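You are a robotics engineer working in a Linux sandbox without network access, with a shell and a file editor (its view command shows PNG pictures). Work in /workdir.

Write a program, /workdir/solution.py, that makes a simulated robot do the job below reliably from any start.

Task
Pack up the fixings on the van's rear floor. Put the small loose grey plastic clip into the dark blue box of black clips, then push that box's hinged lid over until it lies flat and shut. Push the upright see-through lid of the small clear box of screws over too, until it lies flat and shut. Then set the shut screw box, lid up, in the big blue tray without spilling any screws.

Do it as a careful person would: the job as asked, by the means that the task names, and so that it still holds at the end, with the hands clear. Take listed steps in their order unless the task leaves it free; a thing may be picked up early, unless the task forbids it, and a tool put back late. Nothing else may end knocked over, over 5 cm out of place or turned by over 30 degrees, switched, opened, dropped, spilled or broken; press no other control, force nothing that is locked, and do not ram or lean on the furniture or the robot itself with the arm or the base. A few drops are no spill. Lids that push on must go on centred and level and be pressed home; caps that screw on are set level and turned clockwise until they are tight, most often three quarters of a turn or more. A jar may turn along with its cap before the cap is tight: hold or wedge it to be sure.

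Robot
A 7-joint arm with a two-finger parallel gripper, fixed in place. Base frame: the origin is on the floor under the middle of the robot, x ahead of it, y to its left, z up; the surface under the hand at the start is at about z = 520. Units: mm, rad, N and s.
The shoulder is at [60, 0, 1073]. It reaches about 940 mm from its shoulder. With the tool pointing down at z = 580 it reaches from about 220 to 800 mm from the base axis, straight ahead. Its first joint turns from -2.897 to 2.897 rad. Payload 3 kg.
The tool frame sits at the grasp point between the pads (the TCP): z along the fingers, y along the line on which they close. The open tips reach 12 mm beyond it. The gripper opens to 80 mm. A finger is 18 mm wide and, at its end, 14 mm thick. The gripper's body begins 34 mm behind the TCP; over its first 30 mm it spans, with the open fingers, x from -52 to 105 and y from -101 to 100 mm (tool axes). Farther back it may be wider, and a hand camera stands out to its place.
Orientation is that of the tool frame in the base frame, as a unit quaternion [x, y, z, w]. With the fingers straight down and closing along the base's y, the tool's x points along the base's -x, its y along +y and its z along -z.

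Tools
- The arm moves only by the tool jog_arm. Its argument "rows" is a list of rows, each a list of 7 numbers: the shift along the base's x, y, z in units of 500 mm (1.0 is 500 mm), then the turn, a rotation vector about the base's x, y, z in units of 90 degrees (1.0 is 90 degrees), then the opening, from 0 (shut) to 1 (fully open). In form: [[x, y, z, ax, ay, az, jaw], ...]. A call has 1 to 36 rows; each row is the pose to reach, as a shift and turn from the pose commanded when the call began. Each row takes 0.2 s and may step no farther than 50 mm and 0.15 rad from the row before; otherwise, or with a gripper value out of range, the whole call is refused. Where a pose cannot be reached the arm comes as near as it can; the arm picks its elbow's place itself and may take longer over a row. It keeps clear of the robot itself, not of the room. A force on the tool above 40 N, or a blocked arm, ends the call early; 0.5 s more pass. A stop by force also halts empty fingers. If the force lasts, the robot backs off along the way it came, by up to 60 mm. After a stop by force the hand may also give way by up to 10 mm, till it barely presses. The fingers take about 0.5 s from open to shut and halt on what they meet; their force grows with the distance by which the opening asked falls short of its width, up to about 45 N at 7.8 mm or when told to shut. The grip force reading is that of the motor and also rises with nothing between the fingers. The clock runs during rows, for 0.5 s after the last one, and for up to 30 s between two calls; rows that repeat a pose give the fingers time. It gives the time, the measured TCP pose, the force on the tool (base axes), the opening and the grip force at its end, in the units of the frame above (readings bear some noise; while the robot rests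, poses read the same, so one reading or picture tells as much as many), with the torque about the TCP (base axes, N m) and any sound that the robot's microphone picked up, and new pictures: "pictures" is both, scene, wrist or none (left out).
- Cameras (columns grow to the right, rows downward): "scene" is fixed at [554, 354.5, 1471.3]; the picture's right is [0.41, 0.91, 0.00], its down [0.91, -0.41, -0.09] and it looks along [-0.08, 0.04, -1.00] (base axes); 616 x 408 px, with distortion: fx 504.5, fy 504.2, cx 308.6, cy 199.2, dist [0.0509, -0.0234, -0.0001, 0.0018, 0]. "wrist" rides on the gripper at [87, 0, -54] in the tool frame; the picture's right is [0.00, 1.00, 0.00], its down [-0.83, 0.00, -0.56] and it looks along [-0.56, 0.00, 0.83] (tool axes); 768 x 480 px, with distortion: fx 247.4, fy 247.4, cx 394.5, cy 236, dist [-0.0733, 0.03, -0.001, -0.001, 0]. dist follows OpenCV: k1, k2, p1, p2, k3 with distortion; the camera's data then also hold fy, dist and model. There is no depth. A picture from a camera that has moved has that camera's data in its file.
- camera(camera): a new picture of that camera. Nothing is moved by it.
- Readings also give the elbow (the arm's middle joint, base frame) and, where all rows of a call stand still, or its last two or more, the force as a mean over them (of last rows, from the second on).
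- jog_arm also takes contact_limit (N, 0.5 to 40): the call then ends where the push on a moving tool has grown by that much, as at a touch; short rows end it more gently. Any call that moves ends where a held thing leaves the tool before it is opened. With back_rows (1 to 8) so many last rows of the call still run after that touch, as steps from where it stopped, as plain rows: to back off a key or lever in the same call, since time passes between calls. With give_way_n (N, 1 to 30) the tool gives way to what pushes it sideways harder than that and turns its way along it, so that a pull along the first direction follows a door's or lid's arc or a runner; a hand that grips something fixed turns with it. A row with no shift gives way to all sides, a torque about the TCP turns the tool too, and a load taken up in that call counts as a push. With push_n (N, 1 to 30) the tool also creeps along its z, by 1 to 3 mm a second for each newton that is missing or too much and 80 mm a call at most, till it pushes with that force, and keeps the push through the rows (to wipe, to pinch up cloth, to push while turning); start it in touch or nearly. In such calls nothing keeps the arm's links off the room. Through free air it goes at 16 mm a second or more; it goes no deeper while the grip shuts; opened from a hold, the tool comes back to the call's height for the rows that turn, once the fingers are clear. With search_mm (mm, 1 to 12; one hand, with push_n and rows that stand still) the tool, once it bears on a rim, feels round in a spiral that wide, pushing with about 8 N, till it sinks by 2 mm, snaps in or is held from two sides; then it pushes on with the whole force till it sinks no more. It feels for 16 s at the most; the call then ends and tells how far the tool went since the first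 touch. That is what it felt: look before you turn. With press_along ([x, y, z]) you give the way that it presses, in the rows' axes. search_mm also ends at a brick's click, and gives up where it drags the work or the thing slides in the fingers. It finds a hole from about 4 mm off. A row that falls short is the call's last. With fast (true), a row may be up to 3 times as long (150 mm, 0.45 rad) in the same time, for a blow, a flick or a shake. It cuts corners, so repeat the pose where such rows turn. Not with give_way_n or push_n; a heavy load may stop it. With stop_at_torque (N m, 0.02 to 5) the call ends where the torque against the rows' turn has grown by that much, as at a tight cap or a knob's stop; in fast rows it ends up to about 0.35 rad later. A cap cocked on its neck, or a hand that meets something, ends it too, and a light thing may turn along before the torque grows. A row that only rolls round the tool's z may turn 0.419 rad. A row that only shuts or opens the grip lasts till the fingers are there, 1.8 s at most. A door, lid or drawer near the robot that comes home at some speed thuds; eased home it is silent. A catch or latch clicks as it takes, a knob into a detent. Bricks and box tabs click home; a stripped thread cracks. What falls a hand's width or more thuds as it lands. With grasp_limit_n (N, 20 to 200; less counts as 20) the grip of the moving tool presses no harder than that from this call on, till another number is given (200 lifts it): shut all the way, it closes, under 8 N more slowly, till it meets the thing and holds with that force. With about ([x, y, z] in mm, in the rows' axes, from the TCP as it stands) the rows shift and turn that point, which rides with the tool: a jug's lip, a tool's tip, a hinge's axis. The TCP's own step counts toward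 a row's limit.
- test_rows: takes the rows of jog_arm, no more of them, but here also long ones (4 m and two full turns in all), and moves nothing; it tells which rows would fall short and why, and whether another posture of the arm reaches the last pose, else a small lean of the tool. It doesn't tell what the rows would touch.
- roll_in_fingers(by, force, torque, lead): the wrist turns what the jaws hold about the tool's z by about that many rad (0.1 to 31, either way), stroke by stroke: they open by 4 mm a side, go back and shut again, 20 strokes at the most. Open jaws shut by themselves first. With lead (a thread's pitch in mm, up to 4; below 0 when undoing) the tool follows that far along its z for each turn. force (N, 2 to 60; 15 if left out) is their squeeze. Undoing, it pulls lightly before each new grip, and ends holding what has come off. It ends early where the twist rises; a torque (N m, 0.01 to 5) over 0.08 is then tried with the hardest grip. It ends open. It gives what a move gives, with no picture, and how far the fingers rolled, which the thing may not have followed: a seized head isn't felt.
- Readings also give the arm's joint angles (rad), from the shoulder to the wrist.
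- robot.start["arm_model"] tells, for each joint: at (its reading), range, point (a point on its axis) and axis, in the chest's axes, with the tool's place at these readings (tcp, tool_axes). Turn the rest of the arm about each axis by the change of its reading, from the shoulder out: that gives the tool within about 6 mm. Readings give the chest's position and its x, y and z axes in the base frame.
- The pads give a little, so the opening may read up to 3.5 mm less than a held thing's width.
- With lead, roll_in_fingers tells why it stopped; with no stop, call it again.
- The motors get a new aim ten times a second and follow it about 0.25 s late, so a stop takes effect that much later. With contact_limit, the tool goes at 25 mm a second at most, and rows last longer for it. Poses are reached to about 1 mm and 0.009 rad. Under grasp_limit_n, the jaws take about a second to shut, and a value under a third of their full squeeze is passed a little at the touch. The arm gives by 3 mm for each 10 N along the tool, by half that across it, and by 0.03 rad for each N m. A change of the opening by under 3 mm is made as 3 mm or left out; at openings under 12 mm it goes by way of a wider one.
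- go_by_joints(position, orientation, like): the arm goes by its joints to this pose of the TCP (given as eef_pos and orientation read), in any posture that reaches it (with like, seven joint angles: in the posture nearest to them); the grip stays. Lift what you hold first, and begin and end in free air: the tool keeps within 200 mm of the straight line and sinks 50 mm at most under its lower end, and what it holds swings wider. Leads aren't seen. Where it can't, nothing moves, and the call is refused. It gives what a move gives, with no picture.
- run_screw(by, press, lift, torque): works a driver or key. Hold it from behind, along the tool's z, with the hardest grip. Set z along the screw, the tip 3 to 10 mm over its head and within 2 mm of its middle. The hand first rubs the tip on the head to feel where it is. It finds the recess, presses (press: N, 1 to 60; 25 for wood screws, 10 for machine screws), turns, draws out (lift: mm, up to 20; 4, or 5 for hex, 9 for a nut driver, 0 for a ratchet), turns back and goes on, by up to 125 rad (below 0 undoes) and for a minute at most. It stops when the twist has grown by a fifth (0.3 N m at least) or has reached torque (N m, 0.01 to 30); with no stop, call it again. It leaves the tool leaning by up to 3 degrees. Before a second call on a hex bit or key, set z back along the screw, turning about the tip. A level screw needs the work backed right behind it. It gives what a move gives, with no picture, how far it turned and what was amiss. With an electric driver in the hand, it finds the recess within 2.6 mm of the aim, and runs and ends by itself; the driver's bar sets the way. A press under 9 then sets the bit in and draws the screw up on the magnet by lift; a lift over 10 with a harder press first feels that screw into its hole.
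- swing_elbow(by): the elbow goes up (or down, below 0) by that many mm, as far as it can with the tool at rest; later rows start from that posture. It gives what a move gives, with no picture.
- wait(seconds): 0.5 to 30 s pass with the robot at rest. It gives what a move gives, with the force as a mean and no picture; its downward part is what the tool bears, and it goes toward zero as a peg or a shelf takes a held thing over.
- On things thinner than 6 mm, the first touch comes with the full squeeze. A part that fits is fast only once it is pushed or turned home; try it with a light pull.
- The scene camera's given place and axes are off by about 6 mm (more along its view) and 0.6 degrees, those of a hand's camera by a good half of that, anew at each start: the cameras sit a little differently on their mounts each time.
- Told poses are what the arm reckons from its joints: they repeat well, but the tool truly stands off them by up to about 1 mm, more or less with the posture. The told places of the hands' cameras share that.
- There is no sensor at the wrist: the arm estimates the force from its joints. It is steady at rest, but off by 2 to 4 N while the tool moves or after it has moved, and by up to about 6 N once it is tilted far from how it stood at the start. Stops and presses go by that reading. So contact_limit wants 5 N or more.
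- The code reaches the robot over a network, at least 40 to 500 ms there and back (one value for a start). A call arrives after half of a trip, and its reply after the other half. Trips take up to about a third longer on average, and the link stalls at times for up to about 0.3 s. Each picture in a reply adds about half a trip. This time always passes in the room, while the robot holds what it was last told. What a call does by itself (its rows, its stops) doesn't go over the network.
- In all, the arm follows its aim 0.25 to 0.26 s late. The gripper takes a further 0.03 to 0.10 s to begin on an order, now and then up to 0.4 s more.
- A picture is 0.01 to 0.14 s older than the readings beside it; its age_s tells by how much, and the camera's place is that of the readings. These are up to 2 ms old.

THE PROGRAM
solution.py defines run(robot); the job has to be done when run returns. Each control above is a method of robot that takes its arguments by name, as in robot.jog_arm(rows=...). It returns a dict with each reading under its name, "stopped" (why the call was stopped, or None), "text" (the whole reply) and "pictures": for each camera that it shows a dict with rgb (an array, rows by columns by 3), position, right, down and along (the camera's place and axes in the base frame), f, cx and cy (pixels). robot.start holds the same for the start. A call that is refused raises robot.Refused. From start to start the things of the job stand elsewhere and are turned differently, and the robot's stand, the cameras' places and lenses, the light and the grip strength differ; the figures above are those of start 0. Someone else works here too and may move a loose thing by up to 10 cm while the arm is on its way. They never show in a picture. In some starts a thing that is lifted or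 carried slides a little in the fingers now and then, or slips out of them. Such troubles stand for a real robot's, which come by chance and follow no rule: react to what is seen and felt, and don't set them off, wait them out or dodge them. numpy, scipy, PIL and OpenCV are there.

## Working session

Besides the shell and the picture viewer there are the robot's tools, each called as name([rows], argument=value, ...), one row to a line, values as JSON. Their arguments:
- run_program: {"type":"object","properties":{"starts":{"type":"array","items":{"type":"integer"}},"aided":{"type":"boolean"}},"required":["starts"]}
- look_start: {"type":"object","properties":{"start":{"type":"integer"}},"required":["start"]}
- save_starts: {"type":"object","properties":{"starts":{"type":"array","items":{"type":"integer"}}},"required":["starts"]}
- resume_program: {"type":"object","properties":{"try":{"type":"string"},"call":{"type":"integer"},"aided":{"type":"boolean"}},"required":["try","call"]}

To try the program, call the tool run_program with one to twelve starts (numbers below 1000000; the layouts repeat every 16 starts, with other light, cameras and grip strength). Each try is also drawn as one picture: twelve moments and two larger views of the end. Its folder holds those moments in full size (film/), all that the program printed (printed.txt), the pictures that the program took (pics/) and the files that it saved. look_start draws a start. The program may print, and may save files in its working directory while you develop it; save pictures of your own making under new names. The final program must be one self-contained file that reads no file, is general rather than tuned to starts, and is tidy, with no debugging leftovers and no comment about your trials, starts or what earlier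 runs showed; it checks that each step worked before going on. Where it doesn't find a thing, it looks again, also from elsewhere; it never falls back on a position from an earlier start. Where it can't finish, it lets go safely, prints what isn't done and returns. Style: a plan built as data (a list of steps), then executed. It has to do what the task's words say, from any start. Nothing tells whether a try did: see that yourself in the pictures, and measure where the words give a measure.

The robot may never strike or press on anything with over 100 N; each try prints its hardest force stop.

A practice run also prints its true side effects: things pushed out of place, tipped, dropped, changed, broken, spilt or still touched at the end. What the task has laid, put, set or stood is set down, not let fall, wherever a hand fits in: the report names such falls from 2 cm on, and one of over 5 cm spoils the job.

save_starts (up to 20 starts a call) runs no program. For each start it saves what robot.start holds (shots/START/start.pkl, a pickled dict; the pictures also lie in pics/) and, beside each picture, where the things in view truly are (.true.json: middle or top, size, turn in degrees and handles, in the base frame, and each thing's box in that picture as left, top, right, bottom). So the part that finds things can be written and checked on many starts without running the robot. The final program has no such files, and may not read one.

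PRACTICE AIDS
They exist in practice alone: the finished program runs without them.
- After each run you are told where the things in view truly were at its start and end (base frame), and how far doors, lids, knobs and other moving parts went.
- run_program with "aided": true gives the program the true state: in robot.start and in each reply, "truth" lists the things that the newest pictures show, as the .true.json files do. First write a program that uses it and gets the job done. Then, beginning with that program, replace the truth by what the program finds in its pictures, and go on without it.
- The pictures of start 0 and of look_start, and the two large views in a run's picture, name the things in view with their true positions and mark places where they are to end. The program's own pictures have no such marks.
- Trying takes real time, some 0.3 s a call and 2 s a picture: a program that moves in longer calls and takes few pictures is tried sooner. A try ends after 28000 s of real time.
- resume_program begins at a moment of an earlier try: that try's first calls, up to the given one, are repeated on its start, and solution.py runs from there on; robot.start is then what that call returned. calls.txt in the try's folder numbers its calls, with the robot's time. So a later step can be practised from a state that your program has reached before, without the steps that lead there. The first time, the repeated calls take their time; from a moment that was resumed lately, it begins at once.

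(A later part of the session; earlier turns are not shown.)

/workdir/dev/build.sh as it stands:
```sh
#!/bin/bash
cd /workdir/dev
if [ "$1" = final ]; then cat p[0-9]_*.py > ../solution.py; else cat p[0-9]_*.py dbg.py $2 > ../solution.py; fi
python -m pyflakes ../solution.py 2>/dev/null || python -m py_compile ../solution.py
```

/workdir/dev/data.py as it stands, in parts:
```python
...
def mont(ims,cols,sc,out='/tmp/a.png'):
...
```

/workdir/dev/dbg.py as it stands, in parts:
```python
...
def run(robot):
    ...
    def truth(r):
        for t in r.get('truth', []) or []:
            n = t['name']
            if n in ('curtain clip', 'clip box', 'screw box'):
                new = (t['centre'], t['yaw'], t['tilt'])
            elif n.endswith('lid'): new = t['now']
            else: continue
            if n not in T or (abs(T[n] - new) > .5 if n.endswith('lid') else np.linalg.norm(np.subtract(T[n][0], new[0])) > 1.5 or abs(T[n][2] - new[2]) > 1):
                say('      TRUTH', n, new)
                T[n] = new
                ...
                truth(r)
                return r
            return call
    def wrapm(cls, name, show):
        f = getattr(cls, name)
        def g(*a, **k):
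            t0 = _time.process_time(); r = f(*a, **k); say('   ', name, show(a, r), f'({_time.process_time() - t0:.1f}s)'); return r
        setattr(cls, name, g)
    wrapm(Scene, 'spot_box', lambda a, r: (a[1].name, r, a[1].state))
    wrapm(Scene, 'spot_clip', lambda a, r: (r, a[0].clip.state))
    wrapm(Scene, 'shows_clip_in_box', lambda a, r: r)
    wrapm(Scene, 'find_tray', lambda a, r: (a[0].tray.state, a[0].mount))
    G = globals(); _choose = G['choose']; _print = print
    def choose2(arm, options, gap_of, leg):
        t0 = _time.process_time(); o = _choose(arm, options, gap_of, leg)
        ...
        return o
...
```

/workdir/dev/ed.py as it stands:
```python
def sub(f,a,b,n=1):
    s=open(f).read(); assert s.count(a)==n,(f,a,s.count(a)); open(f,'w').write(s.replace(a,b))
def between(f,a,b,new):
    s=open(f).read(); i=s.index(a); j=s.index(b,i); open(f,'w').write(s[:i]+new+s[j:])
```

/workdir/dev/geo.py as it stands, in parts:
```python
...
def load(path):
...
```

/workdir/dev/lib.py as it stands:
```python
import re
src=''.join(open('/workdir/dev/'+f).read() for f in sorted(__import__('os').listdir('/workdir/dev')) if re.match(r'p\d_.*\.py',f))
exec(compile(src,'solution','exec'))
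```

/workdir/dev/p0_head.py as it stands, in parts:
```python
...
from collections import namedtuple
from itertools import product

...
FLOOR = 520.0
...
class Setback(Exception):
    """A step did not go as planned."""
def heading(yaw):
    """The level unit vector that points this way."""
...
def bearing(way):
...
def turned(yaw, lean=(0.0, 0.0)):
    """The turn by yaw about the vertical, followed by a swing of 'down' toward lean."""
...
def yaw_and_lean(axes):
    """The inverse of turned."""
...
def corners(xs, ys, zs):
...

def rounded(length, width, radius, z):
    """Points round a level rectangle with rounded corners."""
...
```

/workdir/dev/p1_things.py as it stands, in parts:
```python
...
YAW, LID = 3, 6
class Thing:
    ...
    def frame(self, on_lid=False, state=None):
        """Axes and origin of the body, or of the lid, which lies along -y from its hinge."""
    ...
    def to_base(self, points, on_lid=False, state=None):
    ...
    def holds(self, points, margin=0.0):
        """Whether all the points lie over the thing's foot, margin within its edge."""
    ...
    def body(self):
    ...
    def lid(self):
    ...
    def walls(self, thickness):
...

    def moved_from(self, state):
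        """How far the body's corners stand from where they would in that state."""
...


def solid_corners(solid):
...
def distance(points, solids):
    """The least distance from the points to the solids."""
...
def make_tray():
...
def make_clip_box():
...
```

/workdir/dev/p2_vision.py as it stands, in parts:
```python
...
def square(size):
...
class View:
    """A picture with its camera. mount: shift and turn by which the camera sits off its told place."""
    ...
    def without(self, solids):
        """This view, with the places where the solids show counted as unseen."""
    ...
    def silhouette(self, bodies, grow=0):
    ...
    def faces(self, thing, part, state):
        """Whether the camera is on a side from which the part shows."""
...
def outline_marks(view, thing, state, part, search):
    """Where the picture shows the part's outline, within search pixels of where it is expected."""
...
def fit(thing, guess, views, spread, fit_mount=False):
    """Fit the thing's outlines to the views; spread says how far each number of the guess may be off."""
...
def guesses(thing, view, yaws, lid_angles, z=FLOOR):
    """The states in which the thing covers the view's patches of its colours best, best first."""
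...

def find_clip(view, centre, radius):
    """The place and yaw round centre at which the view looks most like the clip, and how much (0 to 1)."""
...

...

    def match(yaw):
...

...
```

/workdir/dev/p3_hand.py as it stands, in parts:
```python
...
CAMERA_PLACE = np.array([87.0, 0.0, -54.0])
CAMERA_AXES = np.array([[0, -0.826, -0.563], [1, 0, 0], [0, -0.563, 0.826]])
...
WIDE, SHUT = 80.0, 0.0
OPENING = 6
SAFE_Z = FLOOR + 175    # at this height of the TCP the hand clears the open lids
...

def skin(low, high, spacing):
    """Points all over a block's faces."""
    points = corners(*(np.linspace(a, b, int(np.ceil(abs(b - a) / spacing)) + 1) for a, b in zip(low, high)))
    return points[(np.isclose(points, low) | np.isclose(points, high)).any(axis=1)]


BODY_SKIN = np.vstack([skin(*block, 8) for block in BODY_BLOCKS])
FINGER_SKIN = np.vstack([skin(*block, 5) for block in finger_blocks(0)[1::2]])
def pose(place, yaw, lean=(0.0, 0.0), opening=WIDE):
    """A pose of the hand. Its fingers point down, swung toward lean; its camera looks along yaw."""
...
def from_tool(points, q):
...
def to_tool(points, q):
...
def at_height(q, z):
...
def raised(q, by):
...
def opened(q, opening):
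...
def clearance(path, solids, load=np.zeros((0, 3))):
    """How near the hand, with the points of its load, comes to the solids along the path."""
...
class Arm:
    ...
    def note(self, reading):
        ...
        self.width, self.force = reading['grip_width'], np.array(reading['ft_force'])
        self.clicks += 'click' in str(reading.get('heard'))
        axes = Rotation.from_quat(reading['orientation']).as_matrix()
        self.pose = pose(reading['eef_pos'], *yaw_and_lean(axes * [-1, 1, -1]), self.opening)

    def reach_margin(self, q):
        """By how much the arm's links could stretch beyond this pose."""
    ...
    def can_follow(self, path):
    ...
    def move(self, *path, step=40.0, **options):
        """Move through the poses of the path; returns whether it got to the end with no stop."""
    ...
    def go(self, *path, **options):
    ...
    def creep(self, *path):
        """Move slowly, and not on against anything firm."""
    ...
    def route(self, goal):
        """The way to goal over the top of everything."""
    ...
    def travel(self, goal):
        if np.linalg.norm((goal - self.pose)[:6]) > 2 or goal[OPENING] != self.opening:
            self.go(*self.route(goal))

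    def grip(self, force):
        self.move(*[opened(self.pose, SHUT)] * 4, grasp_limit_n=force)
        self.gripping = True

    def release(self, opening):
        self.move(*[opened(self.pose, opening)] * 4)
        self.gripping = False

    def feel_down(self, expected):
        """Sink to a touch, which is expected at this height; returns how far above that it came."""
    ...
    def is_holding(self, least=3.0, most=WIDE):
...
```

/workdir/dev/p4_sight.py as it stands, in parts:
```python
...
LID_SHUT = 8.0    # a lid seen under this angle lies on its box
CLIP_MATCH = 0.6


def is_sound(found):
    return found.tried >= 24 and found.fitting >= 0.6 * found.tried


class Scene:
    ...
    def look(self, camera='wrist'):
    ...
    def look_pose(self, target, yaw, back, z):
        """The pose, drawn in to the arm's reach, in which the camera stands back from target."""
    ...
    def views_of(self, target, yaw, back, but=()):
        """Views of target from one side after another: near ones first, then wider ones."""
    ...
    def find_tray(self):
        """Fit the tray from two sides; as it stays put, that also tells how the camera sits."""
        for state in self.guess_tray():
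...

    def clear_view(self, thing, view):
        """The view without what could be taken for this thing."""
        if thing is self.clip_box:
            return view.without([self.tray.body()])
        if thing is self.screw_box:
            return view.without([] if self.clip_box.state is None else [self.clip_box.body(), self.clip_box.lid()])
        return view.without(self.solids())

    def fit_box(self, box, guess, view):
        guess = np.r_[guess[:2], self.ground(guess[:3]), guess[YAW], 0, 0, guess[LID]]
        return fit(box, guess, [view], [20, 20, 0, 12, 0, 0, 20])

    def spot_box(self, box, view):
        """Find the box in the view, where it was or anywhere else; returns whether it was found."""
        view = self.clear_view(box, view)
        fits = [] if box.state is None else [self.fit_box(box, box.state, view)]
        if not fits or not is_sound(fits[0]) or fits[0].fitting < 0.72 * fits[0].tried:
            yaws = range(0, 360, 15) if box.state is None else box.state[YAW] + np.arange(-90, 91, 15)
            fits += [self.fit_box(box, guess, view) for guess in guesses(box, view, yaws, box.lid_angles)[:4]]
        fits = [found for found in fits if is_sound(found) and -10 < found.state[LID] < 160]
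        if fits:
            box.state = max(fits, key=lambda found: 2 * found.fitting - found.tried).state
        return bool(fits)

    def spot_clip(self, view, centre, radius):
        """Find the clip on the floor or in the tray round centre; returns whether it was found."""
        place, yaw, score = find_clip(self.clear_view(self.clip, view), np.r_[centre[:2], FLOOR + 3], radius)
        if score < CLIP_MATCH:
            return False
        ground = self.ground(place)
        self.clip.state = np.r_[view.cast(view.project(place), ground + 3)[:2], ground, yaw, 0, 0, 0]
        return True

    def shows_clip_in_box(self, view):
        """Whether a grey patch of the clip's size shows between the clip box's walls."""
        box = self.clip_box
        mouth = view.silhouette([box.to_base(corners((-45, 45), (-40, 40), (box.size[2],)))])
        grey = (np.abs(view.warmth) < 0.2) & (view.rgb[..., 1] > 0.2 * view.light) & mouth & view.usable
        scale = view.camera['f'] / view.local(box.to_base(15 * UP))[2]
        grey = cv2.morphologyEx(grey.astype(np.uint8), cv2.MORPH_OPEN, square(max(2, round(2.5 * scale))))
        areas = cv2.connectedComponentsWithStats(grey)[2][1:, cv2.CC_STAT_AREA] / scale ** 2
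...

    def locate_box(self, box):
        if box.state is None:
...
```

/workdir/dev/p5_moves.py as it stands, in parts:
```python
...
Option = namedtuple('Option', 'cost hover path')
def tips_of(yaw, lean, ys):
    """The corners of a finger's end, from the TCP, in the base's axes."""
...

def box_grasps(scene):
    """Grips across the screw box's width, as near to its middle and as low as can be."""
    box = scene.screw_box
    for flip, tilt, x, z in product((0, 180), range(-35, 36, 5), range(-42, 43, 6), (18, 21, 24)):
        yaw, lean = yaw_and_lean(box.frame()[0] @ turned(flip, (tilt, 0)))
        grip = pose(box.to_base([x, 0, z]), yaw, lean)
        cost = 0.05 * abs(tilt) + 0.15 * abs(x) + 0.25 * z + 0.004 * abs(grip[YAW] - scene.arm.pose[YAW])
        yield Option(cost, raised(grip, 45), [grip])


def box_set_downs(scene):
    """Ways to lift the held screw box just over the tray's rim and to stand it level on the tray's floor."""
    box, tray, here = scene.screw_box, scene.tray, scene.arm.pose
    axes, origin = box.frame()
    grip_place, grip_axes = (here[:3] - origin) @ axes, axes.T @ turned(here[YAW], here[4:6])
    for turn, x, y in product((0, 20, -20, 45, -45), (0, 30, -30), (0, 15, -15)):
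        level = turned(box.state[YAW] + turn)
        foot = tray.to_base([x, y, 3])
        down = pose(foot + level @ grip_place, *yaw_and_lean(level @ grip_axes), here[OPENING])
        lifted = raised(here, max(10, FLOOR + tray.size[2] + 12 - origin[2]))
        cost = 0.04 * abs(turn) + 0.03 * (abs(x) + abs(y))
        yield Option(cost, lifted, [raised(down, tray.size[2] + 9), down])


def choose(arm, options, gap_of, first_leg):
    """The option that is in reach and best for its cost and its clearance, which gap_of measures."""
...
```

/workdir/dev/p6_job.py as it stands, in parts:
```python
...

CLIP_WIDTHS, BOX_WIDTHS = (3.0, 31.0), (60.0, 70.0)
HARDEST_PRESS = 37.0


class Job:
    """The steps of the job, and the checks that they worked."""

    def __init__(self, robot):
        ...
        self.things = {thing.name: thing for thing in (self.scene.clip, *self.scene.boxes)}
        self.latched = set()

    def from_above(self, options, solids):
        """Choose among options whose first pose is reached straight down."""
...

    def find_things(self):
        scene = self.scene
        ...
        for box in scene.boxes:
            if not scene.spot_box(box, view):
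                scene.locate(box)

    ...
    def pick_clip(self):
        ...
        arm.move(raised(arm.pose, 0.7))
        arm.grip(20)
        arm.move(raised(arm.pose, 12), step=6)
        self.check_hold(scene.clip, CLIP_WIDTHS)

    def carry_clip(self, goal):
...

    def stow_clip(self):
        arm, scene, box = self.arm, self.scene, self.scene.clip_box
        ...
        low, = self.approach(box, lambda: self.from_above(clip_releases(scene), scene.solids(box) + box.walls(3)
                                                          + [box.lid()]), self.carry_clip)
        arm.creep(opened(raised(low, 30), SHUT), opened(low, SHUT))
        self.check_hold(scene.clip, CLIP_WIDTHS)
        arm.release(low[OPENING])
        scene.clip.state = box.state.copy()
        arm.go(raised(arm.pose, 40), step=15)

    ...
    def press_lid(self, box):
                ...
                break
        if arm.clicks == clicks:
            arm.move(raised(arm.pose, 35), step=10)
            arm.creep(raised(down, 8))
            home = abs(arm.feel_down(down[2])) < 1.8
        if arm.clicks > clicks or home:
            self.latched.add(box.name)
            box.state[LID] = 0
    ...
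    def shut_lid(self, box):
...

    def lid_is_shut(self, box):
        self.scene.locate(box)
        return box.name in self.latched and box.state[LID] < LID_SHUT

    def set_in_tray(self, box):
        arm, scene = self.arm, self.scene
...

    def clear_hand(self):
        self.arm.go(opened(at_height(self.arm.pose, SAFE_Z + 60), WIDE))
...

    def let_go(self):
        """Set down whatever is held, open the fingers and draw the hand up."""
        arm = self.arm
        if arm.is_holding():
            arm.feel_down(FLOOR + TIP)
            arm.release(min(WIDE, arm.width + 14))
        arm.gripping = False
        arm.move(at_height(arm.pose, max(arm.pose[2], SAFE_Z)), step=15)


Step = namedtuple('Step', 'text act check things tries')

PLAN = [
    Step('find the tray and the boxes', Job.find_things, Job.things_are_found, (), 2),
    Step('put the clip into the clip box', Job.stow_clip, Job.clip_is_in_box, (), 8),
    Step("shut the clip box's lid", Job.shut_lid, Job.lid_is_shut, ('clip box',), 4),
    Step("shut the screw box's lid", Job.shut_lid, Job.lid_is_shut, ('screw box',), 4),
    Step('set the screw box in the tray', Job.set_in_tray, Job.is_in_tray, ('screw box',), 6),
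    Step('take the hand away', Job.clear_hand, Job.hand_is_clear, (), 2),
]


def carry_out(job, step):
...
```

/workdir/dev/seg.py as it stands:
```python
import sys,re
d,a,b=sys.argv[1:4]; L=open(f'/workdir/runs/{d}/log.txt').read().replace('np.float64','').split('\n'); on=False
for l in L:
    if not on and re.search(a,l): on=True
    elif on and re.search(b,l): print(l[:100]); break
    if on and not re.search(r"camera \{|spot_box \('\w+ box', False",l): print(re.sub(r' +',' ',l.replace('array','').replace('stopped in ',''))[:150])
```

View /tmp/a.png

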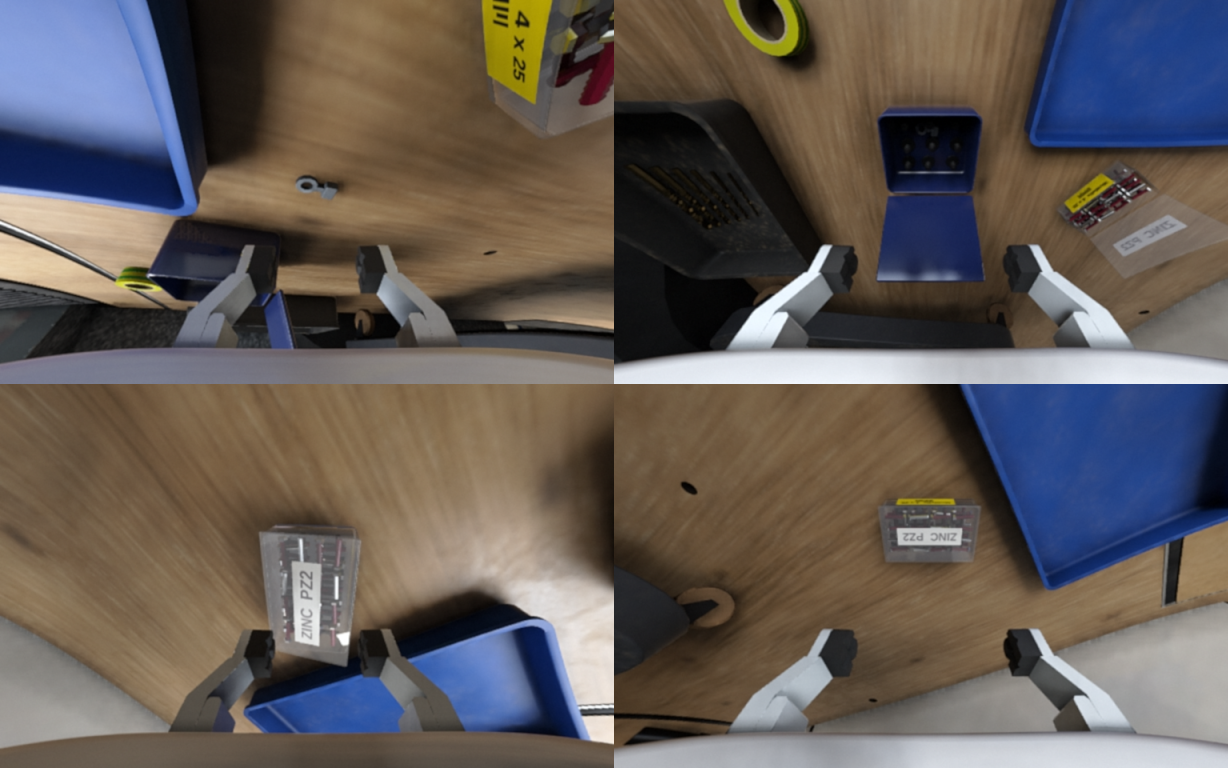

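```bash
cd /workdir/dev; rm -f /tmp/a.png; python - <<'E'
from data import *
exec(open('lib.py').read())
ims=[]
for run,tr in (('013_start27',[665,354,520,-45]),('013_start28',[665,354,520,-45]),('013_start23',[665,354,520,-45]),('013_start30',[700,319,520,-45])):
    for f in sorted(glob.glob(f'/workdir/runs/{run}/pics/*_wrist.png')):
        c=load(f[:-4])
        if abs(c['position'][2]-661)<6 and np.hypot(*(c['position'][:2]-tr[:2]))<120:
            v=View(c,opening=25); box=make_clip_box(); box.state=np.r_[tr,0,0,110.]
            r=fit(box,box.state,[v],[20,20,0,12,0,0,20]); print(run,f[-13:],r.state.round(1),r.fitting,r.tried)
            im=c['rgb'].copy()
            for p in box.parts:
                m=outline_marks(v,box,r.state,p,3)
                if m:
                    for q in m.pixels: cv2.circle(im,tuple(int(round(x)) for x in q),2,(0,255,0),-1)
            ims.append(im); break
mont(ims[:2],2,0.8)
E
```

```text
013_start27 028_wrist.png [664.2 353.  520.  -44.5   0.    0.  110. ] 47 68
013_start28 028_wrist.png [668.8 356.9 520.  -49.8   0.    0.  110. ] 26 65
013_start23 033_wrist.png [662.4 354.2 520.  -42.    0.    0.  110. ] 30 67
013_start30 028_wrist.png [699.7 316.3 520.  -48.2   0.    0.  110. ] 32 69
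```

View /tmp/a.png

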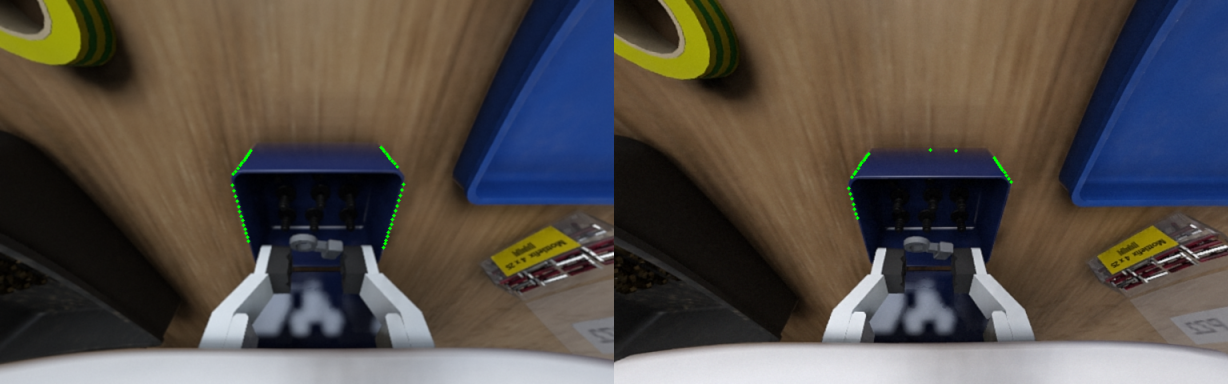

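```bash
cd /workdir/dev; cat > t_agree.py <<'E'
from data import *
exec(open('lib.py').read())
import re
def fills(thing, view):
    bodies = [thing.to_base(part.points, part.on_lid) for part in thing.parts]
    shape = view.silhouette(bodies)
    inside = shape & (cv2.dilate((~shape).view(np.uint8), square(41)) > 0)
    inside &= cv2.erode(shape.view(np.uint8), square(9)) > 0
    around = view.silhouette(bodies, grow=20) & ~view.silhouette(bodies, grow=4)
    wood = view.warmth > 0.12
    a,b=[wood[m & view.usable].mean() if (m&view.usable).sum()>200 else np.nan for m in (around,inside)]
    return a,b
for run in sorted(glob.glob('/workdir/runs/01[023]_start*')):
    log=open(run+'/log.txt').read()
    tr=eval(re.search(r'TRUTH clip box (\(.*\))',log).group(1)); st=np.r_[tr[0][:2],520,tr[1],0,0,0.]
    tray=make_tray(); tray.state=np.array(eval(re.search(r'find_tray \(array\((\[.*?\])',log).group(1)))
    n=0
    for f in sorted(glob.glob(run+'/pics/*_wrist.png')):
        c=load(f[:-4])
        A=np.column_stack([c['right'],c['down'],c['along']])@CAMERA_AXES.T
        tcp=c['position']-A@CAMERA_PLACE
        if tcp[2]<692 and np.hypot(*(tcp[:2]-st[:2]))<70:
            kind='release' if tcp[2]<612 and n==0 else 'sweep' if tcp[2]>660 else 'press'; n+=1
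            v=View(c,opening={'release':25,'sweep':80,'press':45}[kind]).without([tray.body()]); box=make_clip_box(); st[6]=5 if kind=='press' else 110
            out=[]
            for d in ((0,0),(10,0),(-10,0),(0,10),(0,-10),(20,0),(0,20),(0,-20),(0,50),(0,-50)):
                box.state=st.copy(); box.state[:3]=box.to_base([*d,0]); a,b=fills(box,v); out.append(a-b)
                if d==(0,0): ab=(round(a,2),round(b,2))
            print(run[-11:],kind.ljust(8),np.round(out,2),*ab)
E
python t_agree.py
```

```text
/010_start0 press    [0.64 0.36 0.48 0.68 0.37 0.2  0.45 0.33 0.37 0.17] 0.81 0.17
/010_start0 sweep    [0.92 0.77 0.65 0.68 0.49 0.46 0.35 0.3  0.18 0.07] 0.97 0.05
/010_start0 press    [0.82 0.87 0.53 0.57 0.42 0.59 0.26 0.22 0.12 0.17] 0.99 0.16
/012_start4 release  [0.95 0.65 0.5  0.89 0.55 0.34 0.56 0.45 0.4  0.38] 1.0 0.05
/012_start4 sweep    [0.91 0.83 0.61 0.54 0.6  0.49 0.23 0.32 0.18 0.17] 0.96 0.05
/012_start4 press    [0.74 0.8  0.49 0.31 0.45 0.52 0.16 0.17 0.1  0.12] 0.89 0.15
013_start17 sweep    [0.99 0.76 0.76 0.64 0.62 0.49 0.33 0.36 0.2  0.27] 0.99 0.0
013_start17 press    [0.96 0.65 0.82 0.54 0.57 0.5  0.31 0.21 0.05 0.29] 1.0 0.04
013_start23 release  [0.99 0.55 0.74 0.71 0.66 0.37 0.44 0.47 0.34 0.41] 0.99 0.0
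013_start23 sweep    [0.96 0.77 0.71 0.69 0.59 0.48 0.35 0.37 0.22 0.2 ] 0.97 0.01
013_start23 press    [0.87 0.92 0.55 0.61 0.36 0.67 0.28 0.19 0.15 0.16] 0.98 0.11
013_start26 sweep    [0.98 0.78 0.74 0.6  0.64 0.48 0.33 0.4  0.19 0.29] 0.99 0.0
013_start26 press    [0.99 0.69 0.75 0.56 0.62 0.52 0.35 0.24 0.08 0.29] 0.99 0.01
013_start27 release  [1.   0.63 0.61 0.7  0.69 0.37 0.47 0.47 0.37 0.41] 1.0 0.0
013_start27 sweep    [0.94 0.81 0.66 0.56 0.64 0.5  0.29 0.37 0.2  0.21] 0.97 0.02
013_start27 press    [0.93 0.88 0.6  0.5  0.56 0.62 0.3  0.25 0.15 0.18] 1.0 0.06
013_start28 release  [0.89 0.6  0.51 0.9  0.5  0.33 0.57 0.41 0.41 0.36] 1.0 0.11
013_start28 sweep    [0.82 0.89 0.53 0.41 0.68 0.64 0.17 0.35 0.14 0.13] 0.96 0.14
013_start28 press    [0.7  0.93 0.47 0.27 0.49 0.7  0.14 0.23 0.07 0.16] 0.99 0.29
013_start29 release  [0.97 0.59 0.68 0.74 0.6  0.35 0.42 0.47 0.31 0.42] 0.98 0.01
013_start29 sweep    [0.96 0.63 0.84 0.6  0.65 0.42 0.31 0.4  0.18 0.27] 0.98 0.01
013_start29 press    [0.92 0.62 0.86 0.62 0.43 0.52 0.33 0.23 0.15 0.19] 0.99 0.07
013_start29 press    [0.91 0.61 0.84 0.64 0.41 0.5  0.34 0.23 0.16 0.18] 0.99 0.07
013_start30 release  [1.   0.7  0.56 0.72 0.66 0.38 0.47 0.49 0.35 0.43] 1.0 0.0
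013_start30 sweep    [0.97 0.73 0.77 0.62 0.64 0.47 0.32 0.41 0.22 0.23] 0.97 0.0
013_start30 press    [0.86 0.69 0.59 0.52 0.47 0.48 0.3  0.21 0.16 0.14] 0.88 0.02
013_start31 release  [0.94 0.44 0.83 0.77 0.54 0.34 0.49 0.43 0.36 0.38] 0.97 0.04
013_start31 sweep    [0.89 0.69 0.66 0.81 0.5  0.4  0.39 0.32 0.24 0.14] 0.92 0.02
013_start31 press    [0.78 0.85 0.49 0.73 0.3  0.61 0.31 0.19 0.15 0.16] 0.97 0.19
```

```bash
cd /workdir/dev; cp -r /workdir/dev /workdir/dev_bak1; python - <<'E'
from ed import *
# ---- vision
sub('p2_vision.py','''def find_clip(view, centre, radius):''','''def outline_contrast(thing, view):
    """How much more wood the view shows just outside the thing's outline than just inside it (-1 to 1)."""
    shape = view.silhouette([thing.to_base(part.points, part.on_lid) for part in thing.parts]).view(np.uint8)
    bands = [(shrink(shape, square(9)) != shrink(shape, square(41))) & view.usable for shrink in (cv2.dilate, cv2.erode)]
    outside, inside = (np.count_nonzero(view.warmth[band] > 0.12) / (np.count_nonzero(band) + 1) for band in bands)
    return outside - inside


def find_clip(view, centre, radius):''')
# ---- things
sub('p1_things.py','''    def moved_from(self, state):''','''    def skin(self):
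        """Points all over the body."""
        return self.to_base(skin(self.size * [-0.5, -0.5, 0], self.size * [0.5, 0.5, 1], 8))

    def leans(self):
        return bool(self.state[4:6].any())

    def moved_from(self, state):''')
between('p3_hand.py','def skin(low','BODY_SKIN =','')
sub('p0_head.py','''def rounded(''','''def skin(low, high, spacing):
    """Points all over a block's faces."""
    points = corners(*(np.linspace(a, b, int(np.ceil(abs(b - a) / spacing)) + 1) for a, b in zip(low, high)))
    return points[(np.isclose(points, low) | np.isclose(points, high)).any(axis=1)]


def rounded(''')
# ---- arm
sub('p3_hand.py','''            self.go(*self.route(goal))
''','''            self.go(*self.route(goal))
        if not self.gripping and abs(self.width - self.opening) > 4:
            self.move(self.pose)
''')
sub('p3_hand.py','''        self.clicks += 'click' in str(reading.get('heard'))
''','''        self.clicks += 'click' in str(reading.get('heard'))
        self.gripping &= 'left the tool' not in str(reading.get('stopped'))
''')
sub('p3_hand.py','''        self.move(*[opened(self.pose, SHUT)] * 4, grasp_limit_n=force)
        self.gripping = True
''','''        self.gripping = True
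        self.move(*[opened(self.pose, SHUT)] * 4, grasp_limit_n=force)
''')
sub('p3_hand.py','''        self.move(*[opened(self.pose, opening)] * 4)
        self.gripping = False
''','''        self.gripping = False
        self.move(*[opened(self.pose, opening)] * 4)
''')
# ---- sight
between('p4_sight.py','    def clear_view(self','    def spot_clip(self','''    def clear_view(self, thing, view):
        """The view without what could be taken for this thing, or could hide it."""
        if thing is self.clip:
            return view.without(self.solids())
        if thing is self.clip_box:
            return view.without([self.tray.body()])
        return view.without([] if self.clip_box.state is None else [self.clip_box.body(), self.clip_box.lid()])

    def fit_level(self, thing, guess, view):
        z = FLOOR if thing is self.tray else self.ground(guess[:3])
        return fit(thing, np.r_[guess[:2], z, guess[YAW], 0, 0, guess[LID]], [view], LEVEL_SPREAD)

    def search(self, thing, view, afresh=False):
        """Find a box or the tray in the view, where it was or anywhere else; returns whether it was found."""
        view = self.clear_view(thing, view)
        fits = [] if thing.state is None else [self.fit_level(thing, thing.state, view)]
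        if afresh or not fits or not is_sound(fits[0], 0.72):
            yaws = range(0, 360, 15) if thing.state is None else thing.state[YAW] + np.arange(-75, 76, 15)
            fits += [self.fit_level(thing, guess, view) for guess in guesses(thing, view, yaws, thing.lid_angles)[:4]]
        return adopt(thing, fits)

    def update(self, view, but=None):
        """Note where the view shows the tray and the boxes."""
        for thing in (*self.boxes, self.tray):
            if thing is not but and thing.state is not None:
                self.search(thing, view)

    def measure_leaning(self, box):
        """Fit the box to views from three sides, free to lean on something; returns whether it was found."""
        views, starts = [], [box.state]
        for side in (0, 50, -50, 180):
            q = self.look_pose(box.state[:3], box.state[YAW] + 90 + side, 140, SAFE_Z)
            if self.arm.reach_margin(q) > 0 and self.arm.can_follow(self.arm.route(q)) and len(views) < 3:
                self.arm.travel(q)
                views.append(self.clear_view(box, self.look()))
                starts += guesses(box, views[-1], range(0, 360, 15), box.lid_angles, FLOOR + 10)[:2]
        if not adopt(box, [fit(box, start, views, FREE_SPREAD) for start in starts] if len(views) > 1 else []):
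            return False
        if np.hypot(*box.state[4:6]) < 6:
            box.state[[2, 4, 5]] = self.ground(box.state[:3]), 0, 0
        return True

''')
sub('p4_sight.py','''def is_sound(found):
    return found.tried >= 24 and found.fitting >= 0.6 * found.tried
''','''# How far a guess at a state may be off, for a thing that stands level and for one that may lean.
LEVEL_SPREAD, FREE_SPREAD = [20, 20, 0, 12, 0, 0, 20], [20, 20, 15, 12, 20, 20, 8]


def is_sound(found, share=0.6):
    return found.tried >= 24 and found.fitting >= share * found.tried and -10 < found.state[LID] < 160


def adopt(thing, fits):
    """Give the thing the state of the best sound fit; returns whether there was one."""
    fits = list(filter(is_sound, fits))
    if fits:
        thing.state = max(fits, key=lambda found: 2 * found.fitting - found.tried).state
    return bool(fits)
''')
sub('p4_sight.py','''CLIP_MATCH = 0.6

''','''CLIP_MATCH = 0.6
''')
s=open('p4_sight.py').read(); i=s.index('    def locate_box(self')
s=s[:i]+'''    def locate_body(self, thing):
        if thing.state is None:
            target, yaw = self.tray.state[:3] + 150 * heading(bearing(self.tray.state)), bearing(self.tray.state)
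        else:
            target, yaw = thing.state[:3], self.arm.pose[YAW] if thing is self.tray else thing.state[YAW] + 90
        for number, view in enumerate(self.views_of(target, yaw, 90, but=[thing])):
            found = self.search(thing, view, afresh=True)
            self.update(view, but=thing)
            if thing is self.screw_box and thing.state is not None:
                on_rim = distance(thing.skin(), self.tray.walls(5)) < 3
                if on_rim if found else number % 3 == 1:
                    found = self.measure_leaning(thing)
            if found:
                return
        raise Setback(f'the {thing.name} was not found')

    def locate_clip(self):
        known = self.clip.state is not None
        target = self.clip.state[:3] if known else np.mean([box.state[:3] for box in self.boxes], axis=0)
        for view in self.views_of(target, self.arm.pose[YAW], 50):
            self.update(view)
            if self.spot_clip(view, target, 130) or self.spot_clip(view, target, 280):
                return
            if self.shows_clip_in_box(view):
                self.clip.state = self.clip_box.state.copy()
                return
        raise Setback('the clip was not found')

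    def locate(self, thing):
        """Look for the thing from above, from as many sides as it takes."""
        if thing is self.clip:
            self.locate_clip()
        else:
            self.locate_body(thing)

    def spot(self, thing):
        """Look from where the hand hovers; returns whether the thing shows near its place."""
        view = self.look()
        if thing is self.clip:
            return self.spot_clip(view, thing.state[:3], 110)
        view = self.clear_view(thing, view)
        if thing is self.clip_box:
            return outline_contrast(thing, view) > 0.72
        return adopt(thing, [fit(thing, thing.state, [view], LEVEL_SPREAD)])
'''
open('p4_sight.py','w').write(s)
sub('p4_sight.py','''"""Fit the tray from two sides; as it stays put, that also tells how the camera sits."""''','''"""Fit the tray from two sides, which also tells how the camera sits on its mount."""''')
# ---- moves
between('p5_moves.py','def box_grasps','def choose','''def box_grasps(scene):
    """Grips across the screw box's width, as near to its middle and as low as can be."""
    box = scene.screw_box
    axes, ground = box.frame()[0], scene.ground(box.state[:3])
    for flip, tilt, x, z in product((0, 180), range(-55, 56, 5), range(-42, 43, 6), (18, 21, 24, 27)):
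        yaw, lean = yaw_and_lean(axes @ turned(flip, (tilt, 0)))
        grip = pose(box.to_base([x, 0, z]), yaw, lean)
        if np.hypot(*lean) < 40 and grip[2] + tips_of(yaw, lean, (-54, 54))[:, 2].min() > ground + 2:
            near, hover = (grip + np.r_[height * axes[:, 2], np.zeros(4)] for height in (32, 45))
            cost = 0.05 * abs(tilt) + 0.15 * abs(x) + 0.25 * z + 0.004 * abs(grip[YAW] - scene.arm.pose[YAW])
            yield Option(cost, hover, [near, grip])


def box_set_downs(scene):
    """Poses in which the screw box, held as it is now, stands level on the tray's floor."""
    box, tray, here = scene.screw_box, scene.tray, scene.arm.pose
    axes, origin = box.frame()
    grip_place, grip_axes = (here[:3] - origin) @ axes, axes.T @ turned(here[YAW], here[4:6])
    for turn, x, y in product((0, 20, -20, 45, -45), (0, 30, -30), (0, 15, -15)):
        level = turned(box.state[YAW] + turn)
        down = pose(tray.to_base([x, y, 3]) + level @ grip_place, *yaw_and_lean(level @ grip_axes), WIDE)
        yield Option(0.04 * abs(turn) + 0.03 * (abs(x) + abs(y)), raised(down, tray.size[2] + 9), [down])


''')
# ---- job
f='p6_job.py'
sub(f,'''CLIP_WIDTHS, BOX_WIDTHS = (3.0, 31.0), (60.0, 70.0)
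HARDEST_PRESS = 37.0
''','''CLIP_WIDTHS, BOX_WIDTHS = (3.0, 31.0), (60.0, 70.0)
HARDEST_PRESS = 37.0

# A thing in the fingers: the widths that they may read, the pose that took it, its points in the tool frame.
Hold = namedtuple('Hold', 'thing widths grip load')
''')
sub(f,'''        self.latched = set()
''','''        self.latched, self.hold = set(), None
''')
between(f,'    def from_above','    def find_things','''    def from_above(self, options, solids, **load):
        """Choose among options whose poses are reached from straight above their hover."""
        def gap_of(option):
            return clearance([at_height(option.hover, SAFE_Z), option.hover, option.path[-1]], solids, **load)
        return choose(self.arm, options, gap_of, self.arm.route)

    def approach(self, thing, plan, travel=None):
        """Hover where plan() says, and plan anew until the thing is seen to stand as the plan took it."""
        travel = travel or self.arm.travel
        for _ in range(6):
            option, planned = plan(), thing.state.copy()
            if option is None:
                raise Setback(f'the hand cannot get at the {thing.name}')
            travel(option.hover)
            if not self.scene.spot(thing):
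                self.scene.locate(thing)
            if thing.moved_from(planned) < 6 and abs(thing.state[LID] - planned[LID]) < 8:
                shift = np.r_[(thing.state - planned)[:2], np.zeros(5)]
                if min(self.arm.reach_margin(q + shift) for q in option.path) < 0.5:
                    shift[:] = 0
                if np.linalg.norm(self.arm.pose[:3] - option.hover[:3]) > 10:
                    travel(option.hover)
                return [q + shift for q in option.path]
        raise Setback(f'the {thing.name} does not stay where it is')

    def take(self, thing, widths, force):
        arm = self.arm
        arm.grip(force)
        self.hold = Hold(thing, widths, arm.pose, to_tool(thing.skin(), arm.pose))
        self.check_hold()

    def check_hold(self):
        if not self.arm.is_holding(*self.hold.widths):
            raise Setback(f'the {self.hold.thing.name} is not between the fingers')

    def carry(self, goal):
        """Take what is held to goal by the lowest way that is clear."""
        arm, solids = self.arm, self.scene.solids(self.hold.thing)
        for level in max(goal[2], arm.pose[2]) + np.arange(0, 170, 5):
            way = [opened(at_height(q, level), arm.width) for q in (arm.pose, goal)]
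            if clearance(way, solids, self.hold.load) > 11 and arm.can_follow([*way, goal]):
                break
        arm.go(*[opened(q, SHUT) for q in (*way, goal)], step=15)
        self.check_hold()

''')
sub(f,"if not scene.spot_box(box, view):","if not scene.search(box, view):")
between(f,'        arm.grip(20)','    def stow_clip','''        self.take(scene.clip, CLIP_WIDTHS, 20)
        arm.go(raised(arm.pose, 12), step=6)
        self.check_hold()

''')
sub(f,'self.carry_clip)','self.carry)')
sub(f,'''        self.check_hold(scene.clip, CLIP_WIDTHS)
        arm.release''','''        self.check_hold()
        arm.release''')
sub(f,"            scene.spot_box(box, view)\n","            scene.update(view)\n")
sub(f,'''        if arm.clicks == clicks:
            arm.move(raised(arm.pose, 35), step=10)
            arm.creep(raised(down, 8))
            home = abs(arm.feel_down(down[2])) < 1.8
        if arm.clicks > clicks or home:
''','''        home = arm.clicks > clicks
        if not home:
            arm.move(raised(arm.pose, 35), step=10)
            arm.creep(raised(down, 8))
            home = abs(arm.feel_down(down[2])) < 1.8
        if home:
''')
between(f,'    def set_in_tray','    def clear_hand','''    def pick_box(self, box):
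        arm, scene = self.arm, self.scene

        def gap_of(option):
            grip = option.path[-1]
            gap = clearance([at_height(option.hover, SAFE_Z), option.hover, grip], scene.solids(box))
            return min(gap, distance(from_tool(BODY_SKIN, grip), [box.body(), box.lid()]))

        arm.creep(*self.approach(box, lambda: choose(arm, box_grasps(scene), gap_of, arm.route)))
        self.take(box, BOX_WIDTHS, 40)

    def move_to_tray(self, box):
        arm, scene = self.arm, self.scene
        scene.locate(scene.tray)
        scene.locate(box)
        self.pick_box(box)
        option = self.from_above(box_set_downs(scene), scene.solids(box), load=self.hold.load)
        if option is None:
            raise Setback(f'there is no free way for the {box.name} to the tray')
        self.carry(option.hover)
        if arm.feel_down(option.path[0][2]) > 20:
            raise Setback(f'the {box.name} met something on its way down')
        self.check_hold()
        arm.release(WIDE)
        box.state[:2] = from_tool(self.hold.load, arm.pose).mean(axis=0)[:2]
        arm.go(raised(arm.pose, 50), step=12)

    def set_in_tray(self, box):
        """A lid that has sprung is pressed home again as soon as its box stands level."""
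        self.scene.locate(box)
        if not box.leans() and not self.looks_shut(box):
            self.shut_lid(box)
            if not self.lid_is_shut(box):
                raise Setback(f'the lid of the {box.name} is not shut')
        if not self.stands_in_tray(box):
            self.move_to_tray(box)

    def stands_in_tray(self, box):
        return not box.leans() and self.scene.tray.holds(solid_corners(box.body()), margin=1)

    def is_in_tray(self, box):
        return self.lid_is_shut(box) and self.stands_in_tray(box)

''')
sub(f,'''    def lid_is_shut(self, box):
        self.scene.locate(box)
        return box.name in self.latched and box.state[LID] < LID_SHUT
''','''    def looks_shut(self, box):
        return box.name in self.latched and box.state[LID] < LID_SHUT

    def lid_is_shut(self, box):
        self.scene.locate(box)
        return self.looks_shut(box)
''')
between(f,'    def let_go','Step = named','''    def let_go(self):
        """Put back whatever is held, and draw the hand up. A box that was lost may have sprung its lid."""
        arm, hold = self.arm, self.hold
        arm.move(arm.pose)
        try:
            if arm.is_holding():
                if np.linalg.norm((arm.pose - hold.grip)[:2]) > 10:
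                    self.carry(raised(hold.grip, 10))
                arm.feel_down(hold.grip[2])
        except Setback:
            if arm.is_holding():
                arm.feel_down(hold.grip[2])
        if arm.is_holding():
            arm.release(min(WIDE, arm.width + 14))
        if hold:
            self.latched.discard(hold.thing.name)
            hold.thing.state[:2] = from_tool(hold.load, arm.pose).mean(axis=0)[:2]
        self.hold, arm.gripping = None, False
        arm.move(at_height(arm.pose, max(arm.pose[2], SAFE_Z)), step=15)


''')
E
grep -n "spot_box\|BOX_WIDTHS\|self.hold" p*.py | cut -c1-150
```

```text
p6_job.py:3:CLIP_WIDTHS, BOX_WIDTHS = (3.0, 31.0), (60.0, 70.0)
p6_job.py:17:        self.latched, self.hold = set(), None
p6_job.py:47:        self.hold = Hold(thing, widths, arm.pose, to_tool(thing.skin(), arm.pose))
p6_job.py:51:        if not self.arm.is_holding(*self.hold.widths):
p6_job.py:52:            raise Setback(f'the {self.hold.thing.name} is not between the fingers')
p6_job.py:56:        arm, solids = self.arm, self.scene.solids(self.hold.thing)
p6_job.py:59:            if clearance(way, solids, self.hold.load) > 11 and arm.can_follow([*way, goal]):
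p6_job.py:168:        self.take(box, BOX_WIDTHS, 40)
p6_job.py:175:        option = self.from_above(box_set_downs(scene), scene.solids(box), load=self.hold.load)
p6_job.py:183:        box.state[:2] = from_tool(self.hold.load, arm.pose).mean(axis=0)[:2]
p6_job.py:210:        arm, hold = self.arm, self.hold
p6_job.py:225:        self.hold, arm.gripping = None, False
```

```bash
cd /workdir/dev; python - <<'E'
from ed import *
f='p6_job.py'
sub(f,'''    def carry(self, goal):''','''    def loosen(self, opening):
        """Open the fingers; what they held is taken to lie below them."""
        hold, self.hold = self.hold, None
        hold.thing.state[:2] = from_tool(hold.load, self.arm.pose).mean(axis=0)[:2]
        self.arm.release(opening)

    def carry(self, goal):''')
sub(f,'''        arm.release(low[OPENING])
        scene.clip.state = box.state.copy()
''','''        self.loosen(low[OPENING])
''')
sub(f,'''        scene.locate(scene.tray)
        scene.locate(box)
        self.pick_box(box)
''','''        self.pick_box(box)
''')
sub(f,'''        arm.release(WIDE)
        box.state[:2] = from_tool(self.hold.load, arm.pose).mean(axis=0)[:2]
''','''        self.loosen(WIDE)
''')
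between(f,'    def set_in_tray','    def stands_in_tray','''    def set_in_tray(self, box):
        """A lid that has sprung is pressed home again as soon as its box stands level."""
        self.scene.locate(self.scene.tray)
        self.scene.locate(box)
        if not box.leans() and not self.looks_shut(box):
            self.shut_lid(box)
            if not self.lid_is_shut(box):
                raise Setback(f'the lid of the {box.name} is not shut')
        if not self.stands_in_tray(box):
            self.move_to_tray(box)
            if box.name not in self.latched:
                self.shut_lid(box)

''')
between(f,'    def let_go','Step = named','''    def let_go(self):
        """Put back whatever is still held, and draw the hand up. A box that fell may have sprung its lid."""
        arm, hold = self.arm, self.hold
        if hold:
            arm.move(arm.pose)
            with suppress(Setback):
                self.check_hold()
                if np.linalg.norm((arm.pose - hold.grip)[:2]) > 10:
                    self.carry(raised(hold.grip, 10))
            if arm.is_holding():
                arm.feel_down(hold.grip[2])
            self.loosen(min(WIDE, arm.width + 14))
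            self.latched.discard(hold.thing.name)
        arm.move(at_height(arm.pose, max(arm.pose[2], SAFE_Z)), step=15)


''')
sub('p0_head.py','from itertools','from contextlib import suppress\nfrom itertools')
sub('dbg.py',"wrapm(Scene, 'spot_box', lambda a, r: (a[1].name, r, a[1].state))","""wrapm(Scene, 'search', lambda a, r: (a[1].name, r, a[1].state))
    wrapm(Scene, 'spot', lambda a, r: (a[1].name, r, a[1].state))
    wrapm(Scene, 'measure_leaning', lambda a, r: (a[1].name, r, a[1].state))""")
sub('dbg.py',"if n in ('curtain clip', 'clip box', 'screw box'):","if n in ('curtain clip', 'clip box', 'screw box') or 'tray' in n:")
sub('seg.py',r"spot_box \('\w+ box', False",r"search \('[\w ]+', False")
E
./build.sh dbg; python - <<'E'
import json,glob
print([ (t['name'],t.get('centre')) for t in json.load(open(sorted(glob.glob('/workdir/shots/0/pics/*scene*.true.json'))[0]))] if glob.glob('/workdir/shots/0/pics/*scene*.true.json') else glob.glob('/workdir/shots/0/*'))
E
```

```text
Traceback (most recent call last):
  File "<stdin>", line 2, in <module>
TypeError: string indices must be integers, not 'str'
```

run_program(starts=[32], aided=true)

```text
start 32: the program crashed; ended at 0 s after 0 calls; force stops 0; side effects: none; picture: runs/014_start32/film.png
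truly, at the start (base frame, mm): curtain clip middle [617.0, 476.0, 523.0], turned -45.0 degrees; clip box middle [665.0, 354.0, 543.0], turned -45.0 degrees; clip box lid middle [710.0, 399.0, 612.0], turned to 110.0 degrees (shut 0.0, open 110.0); screw box lid middle [538.0, 624.0, 585.0], turned to 90.0 degrees (shut 0.0, open 150.0); screw box middle [545.0, 590.0, 535.0], turned 12.0 degrees; bonded parts tray top [403.0, 460.0, 523.0], turned -45.0 degrees; trim clip middle [627.0, 355.0, 534.0], turned -45.0 degrees; bonded parts tray middle [403.0, 460.0, 535.0], turned -45.0 degrees; trim clip middle [646.0, 335.0, 534.0], turned -45.0 degrees; trim clip middle [646.0, 372.0, 534.0], turned -45.0 degrees; trim clip middle [667.0, 316.0, 534.0], turned -45.0 degrees; trim clip middle [663.0, 356.0, 534.0], turned -45.0 degrees; trim clip middle [662.0, 391.0, 534.0], turned -45.0 degrees; trim clip middle [684.0, 336.0, 534.0], turned -45.0 degrees; trim clip middle [684.0, 369.0, 534.0], turned -45.0 degrees; trim clip middle [701.0, 352.0, 534.0], turned -45.0 degrees
truly, at the end (base frame, mm): curtain clip middle [617.0, 476.0, 523.0], turned -45.0 degrees; clip box middle [665.0, 354.0, 543.0], turned -45.0 degrees; clip box lid middle [710.0, 399.0, 612.0], turned to 110.0 degrees (shut 0.0, open 110.0); screw box lid middle [538.0, 624.0, 585.0], turned to 90.0 degrees (shut 0.0, open 150.0); screw box middle [545.0, 590.0, 535.0], turned 12.0 degrees; bonded parts tray top [403.0, 460.0, 523.0], turned -45.0 degrees; trim clip middle [627.0, 355.0, 534.0], turned -45.0 degrees; bonded parts tray middle [403.0, 460.0, 535.0], turned -45.0 degrees; trim clip middle [646.0, 335.0, 534.0], turned -45.0 degrees; trim clip middle [646.0, 372.0, 534.0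], turned -45.0 degrees; trim clip middle [667.0, 316.0, 534.0], turned -45.0 degrees; trim clip middle [663.0, 356.0, 534.0], turned -45.0 degrees; trim clip middle [662.0, 391.0, 534.0], turned -45.0 degrees; trim clip middle [684.0, 336.0, 534.0], turned -45.0 degrees; trim clip middle [684.0, 369.0, 534.0], turned -45.0 degrees; trim clip middle [701.0, 352.0, 534.0], turned -45.0 degrees
truly, parts that move: clip box lid turns from 0 (shut) to 110 (open) degrees: 110 at the start, 110 to 110 on the way, 110 at the end; screw box lid turns from 0 (shut) to 150 (open) degrees: 90 at the start, 90 to 90 on the way, 90 at the end
Traceback (most recent call last):
  File "solution.py", line 1227, in run
    truth(robot.start)
    ~~~~~^^^^^^^^^^^^^
  File "solution.py", line 1221, in truth
    new = (t['centre'], t['yaw'], t['tilt'])
           ~^^^^^^^^^^
KeyError: 'centre'
```

```bash
cd /workdir/dev; sed -i "s/ or 'tray' in n:/ or ('tray' in n and 'centre' in t):/" dbg.py; ./build.sh dbg; grep -h -A12 '"bonded parts tray"' $(ls /workdir/shots/0/pics/*scene*true.json /workdir/shots/0/*scene*true.json 2>/dev/null | head -1) | tr -d ' \n' | cut -c1-600
```

```text
{"time_s":0.0,"things":[{"name":"curtainclip","centre":[617.0,476.0,523.0],"size":[14.0,26.0,6.0],"yaw":-45.0,"tilt":0,"foot_top_z":[520.0,526.0],"box":[373,238,387,248]},{"name":"clipbox","centre":[665.0,354.0,543.0],"size":[100.0,90.0,46.0],"yaw":-45.0,"tilt":0,"foot_top_z":[520.0,566.0],"box":[298,260,364,332]},{"name":"clipboxlid","centre":[710.0,399.0,612.0],"handles":[[721.0,409.0,655.0]],"moves":"turns","axis":[-0.71,0.71,0.0],"pivot":[697.0,386.0,567.0],"now":110.0,"shut_open":[0.0,110.0],"box":[346,279,393,352]},{"name":"screwboxlid","centre":[538.0,624.0,585.0],"handles":[[538.0,625.
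```

run_program(starts=[33], aided=true)

```text
start 33: the program ran to its end; ended at 187 s after 118 calls; force stops 1, the hardest at 40 N; side effects: none; picture: runs/015_start33/film.png
truly, at the start (base frame, mm): curtain clip middle [773.0, 0.0, 523.0], turned -90.0 degrees; clip box middle [720.0, -120.0, 543.0], turned -90.0 degrees; clip box lid middle [784.0, -120.0, 612.0], turned to 110.0 degrees (shut 0.0, open 110.0); screw box lid middle [822.0, 161.0, 585.0], turned to 90.0 degrees (shut 0.0, open 150.0); screw box middle [803.0, 132.0, 535.0], turned -33.0 degrees; bonded parts tray top [610.0, 140.0, 523.0], turned -90.0 degrees
truly, at the end (base frame, mm): clip box middle [722.0, -120.0, 543.0], turned -90.0 degrees; clip box lid middle [720.0, -120.0, 568.0], turned to -0.0 degrees (shut 0.0, open 110.0); screw box lid middle [609.0, 141.0, 556.0], turned to 0.0 degrees (shut 0.0, open 150.0); screw box middle [609.0, 141.0, 539.0], turned -33.0 degrees; bonded parts tray top [610.0, 140.0, 523.0], turned -90.0 degrees; screw middle [588.0, 132.0, 549.0], turned 152.0 degrees; screw middle [608.0, 118.0, 549.0], turned 150.0 degrees; screw middle [609.0, 164.0, 549.0], turned -28.0 degrees; screw middle [629.0, 150.0, 549.0], turned 140.0 degrees; screw middle [574.0, 156.0, 549.0], turned 140.0 degrees; screw middle [636.0, 115.0, 549.0], turned 148.0 degrees; screw middle [568.0, 145.0, 549.0], turned 151.0 degrees; screw middle [629.0, 105.0, 549.0], turned -35.0 degrees; screw middle [588.0, 177.0, 549.0], turned -38.0 degrees; screw middle [650.0, 137.0, 549.0], turned 147.0 degrees; screw middle [606.0, 126.0, 543.0], turned -120.0 degrees
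truly, parts that move: clip box lid turns from 0 (shut) to 110 (open) degrees: 110 at the start, -0 to 110 on the way, -0 at the end; screw box lid turns from 0 (shut) to 150 (open) degrees: 90 at the start, -0 to 90 on the way, 0 at the end
Setback at "put the clip into the clip box": the arm was stopped (stopped in row 5: the held thing left the tool; the commanded pose is now the measured one)
```

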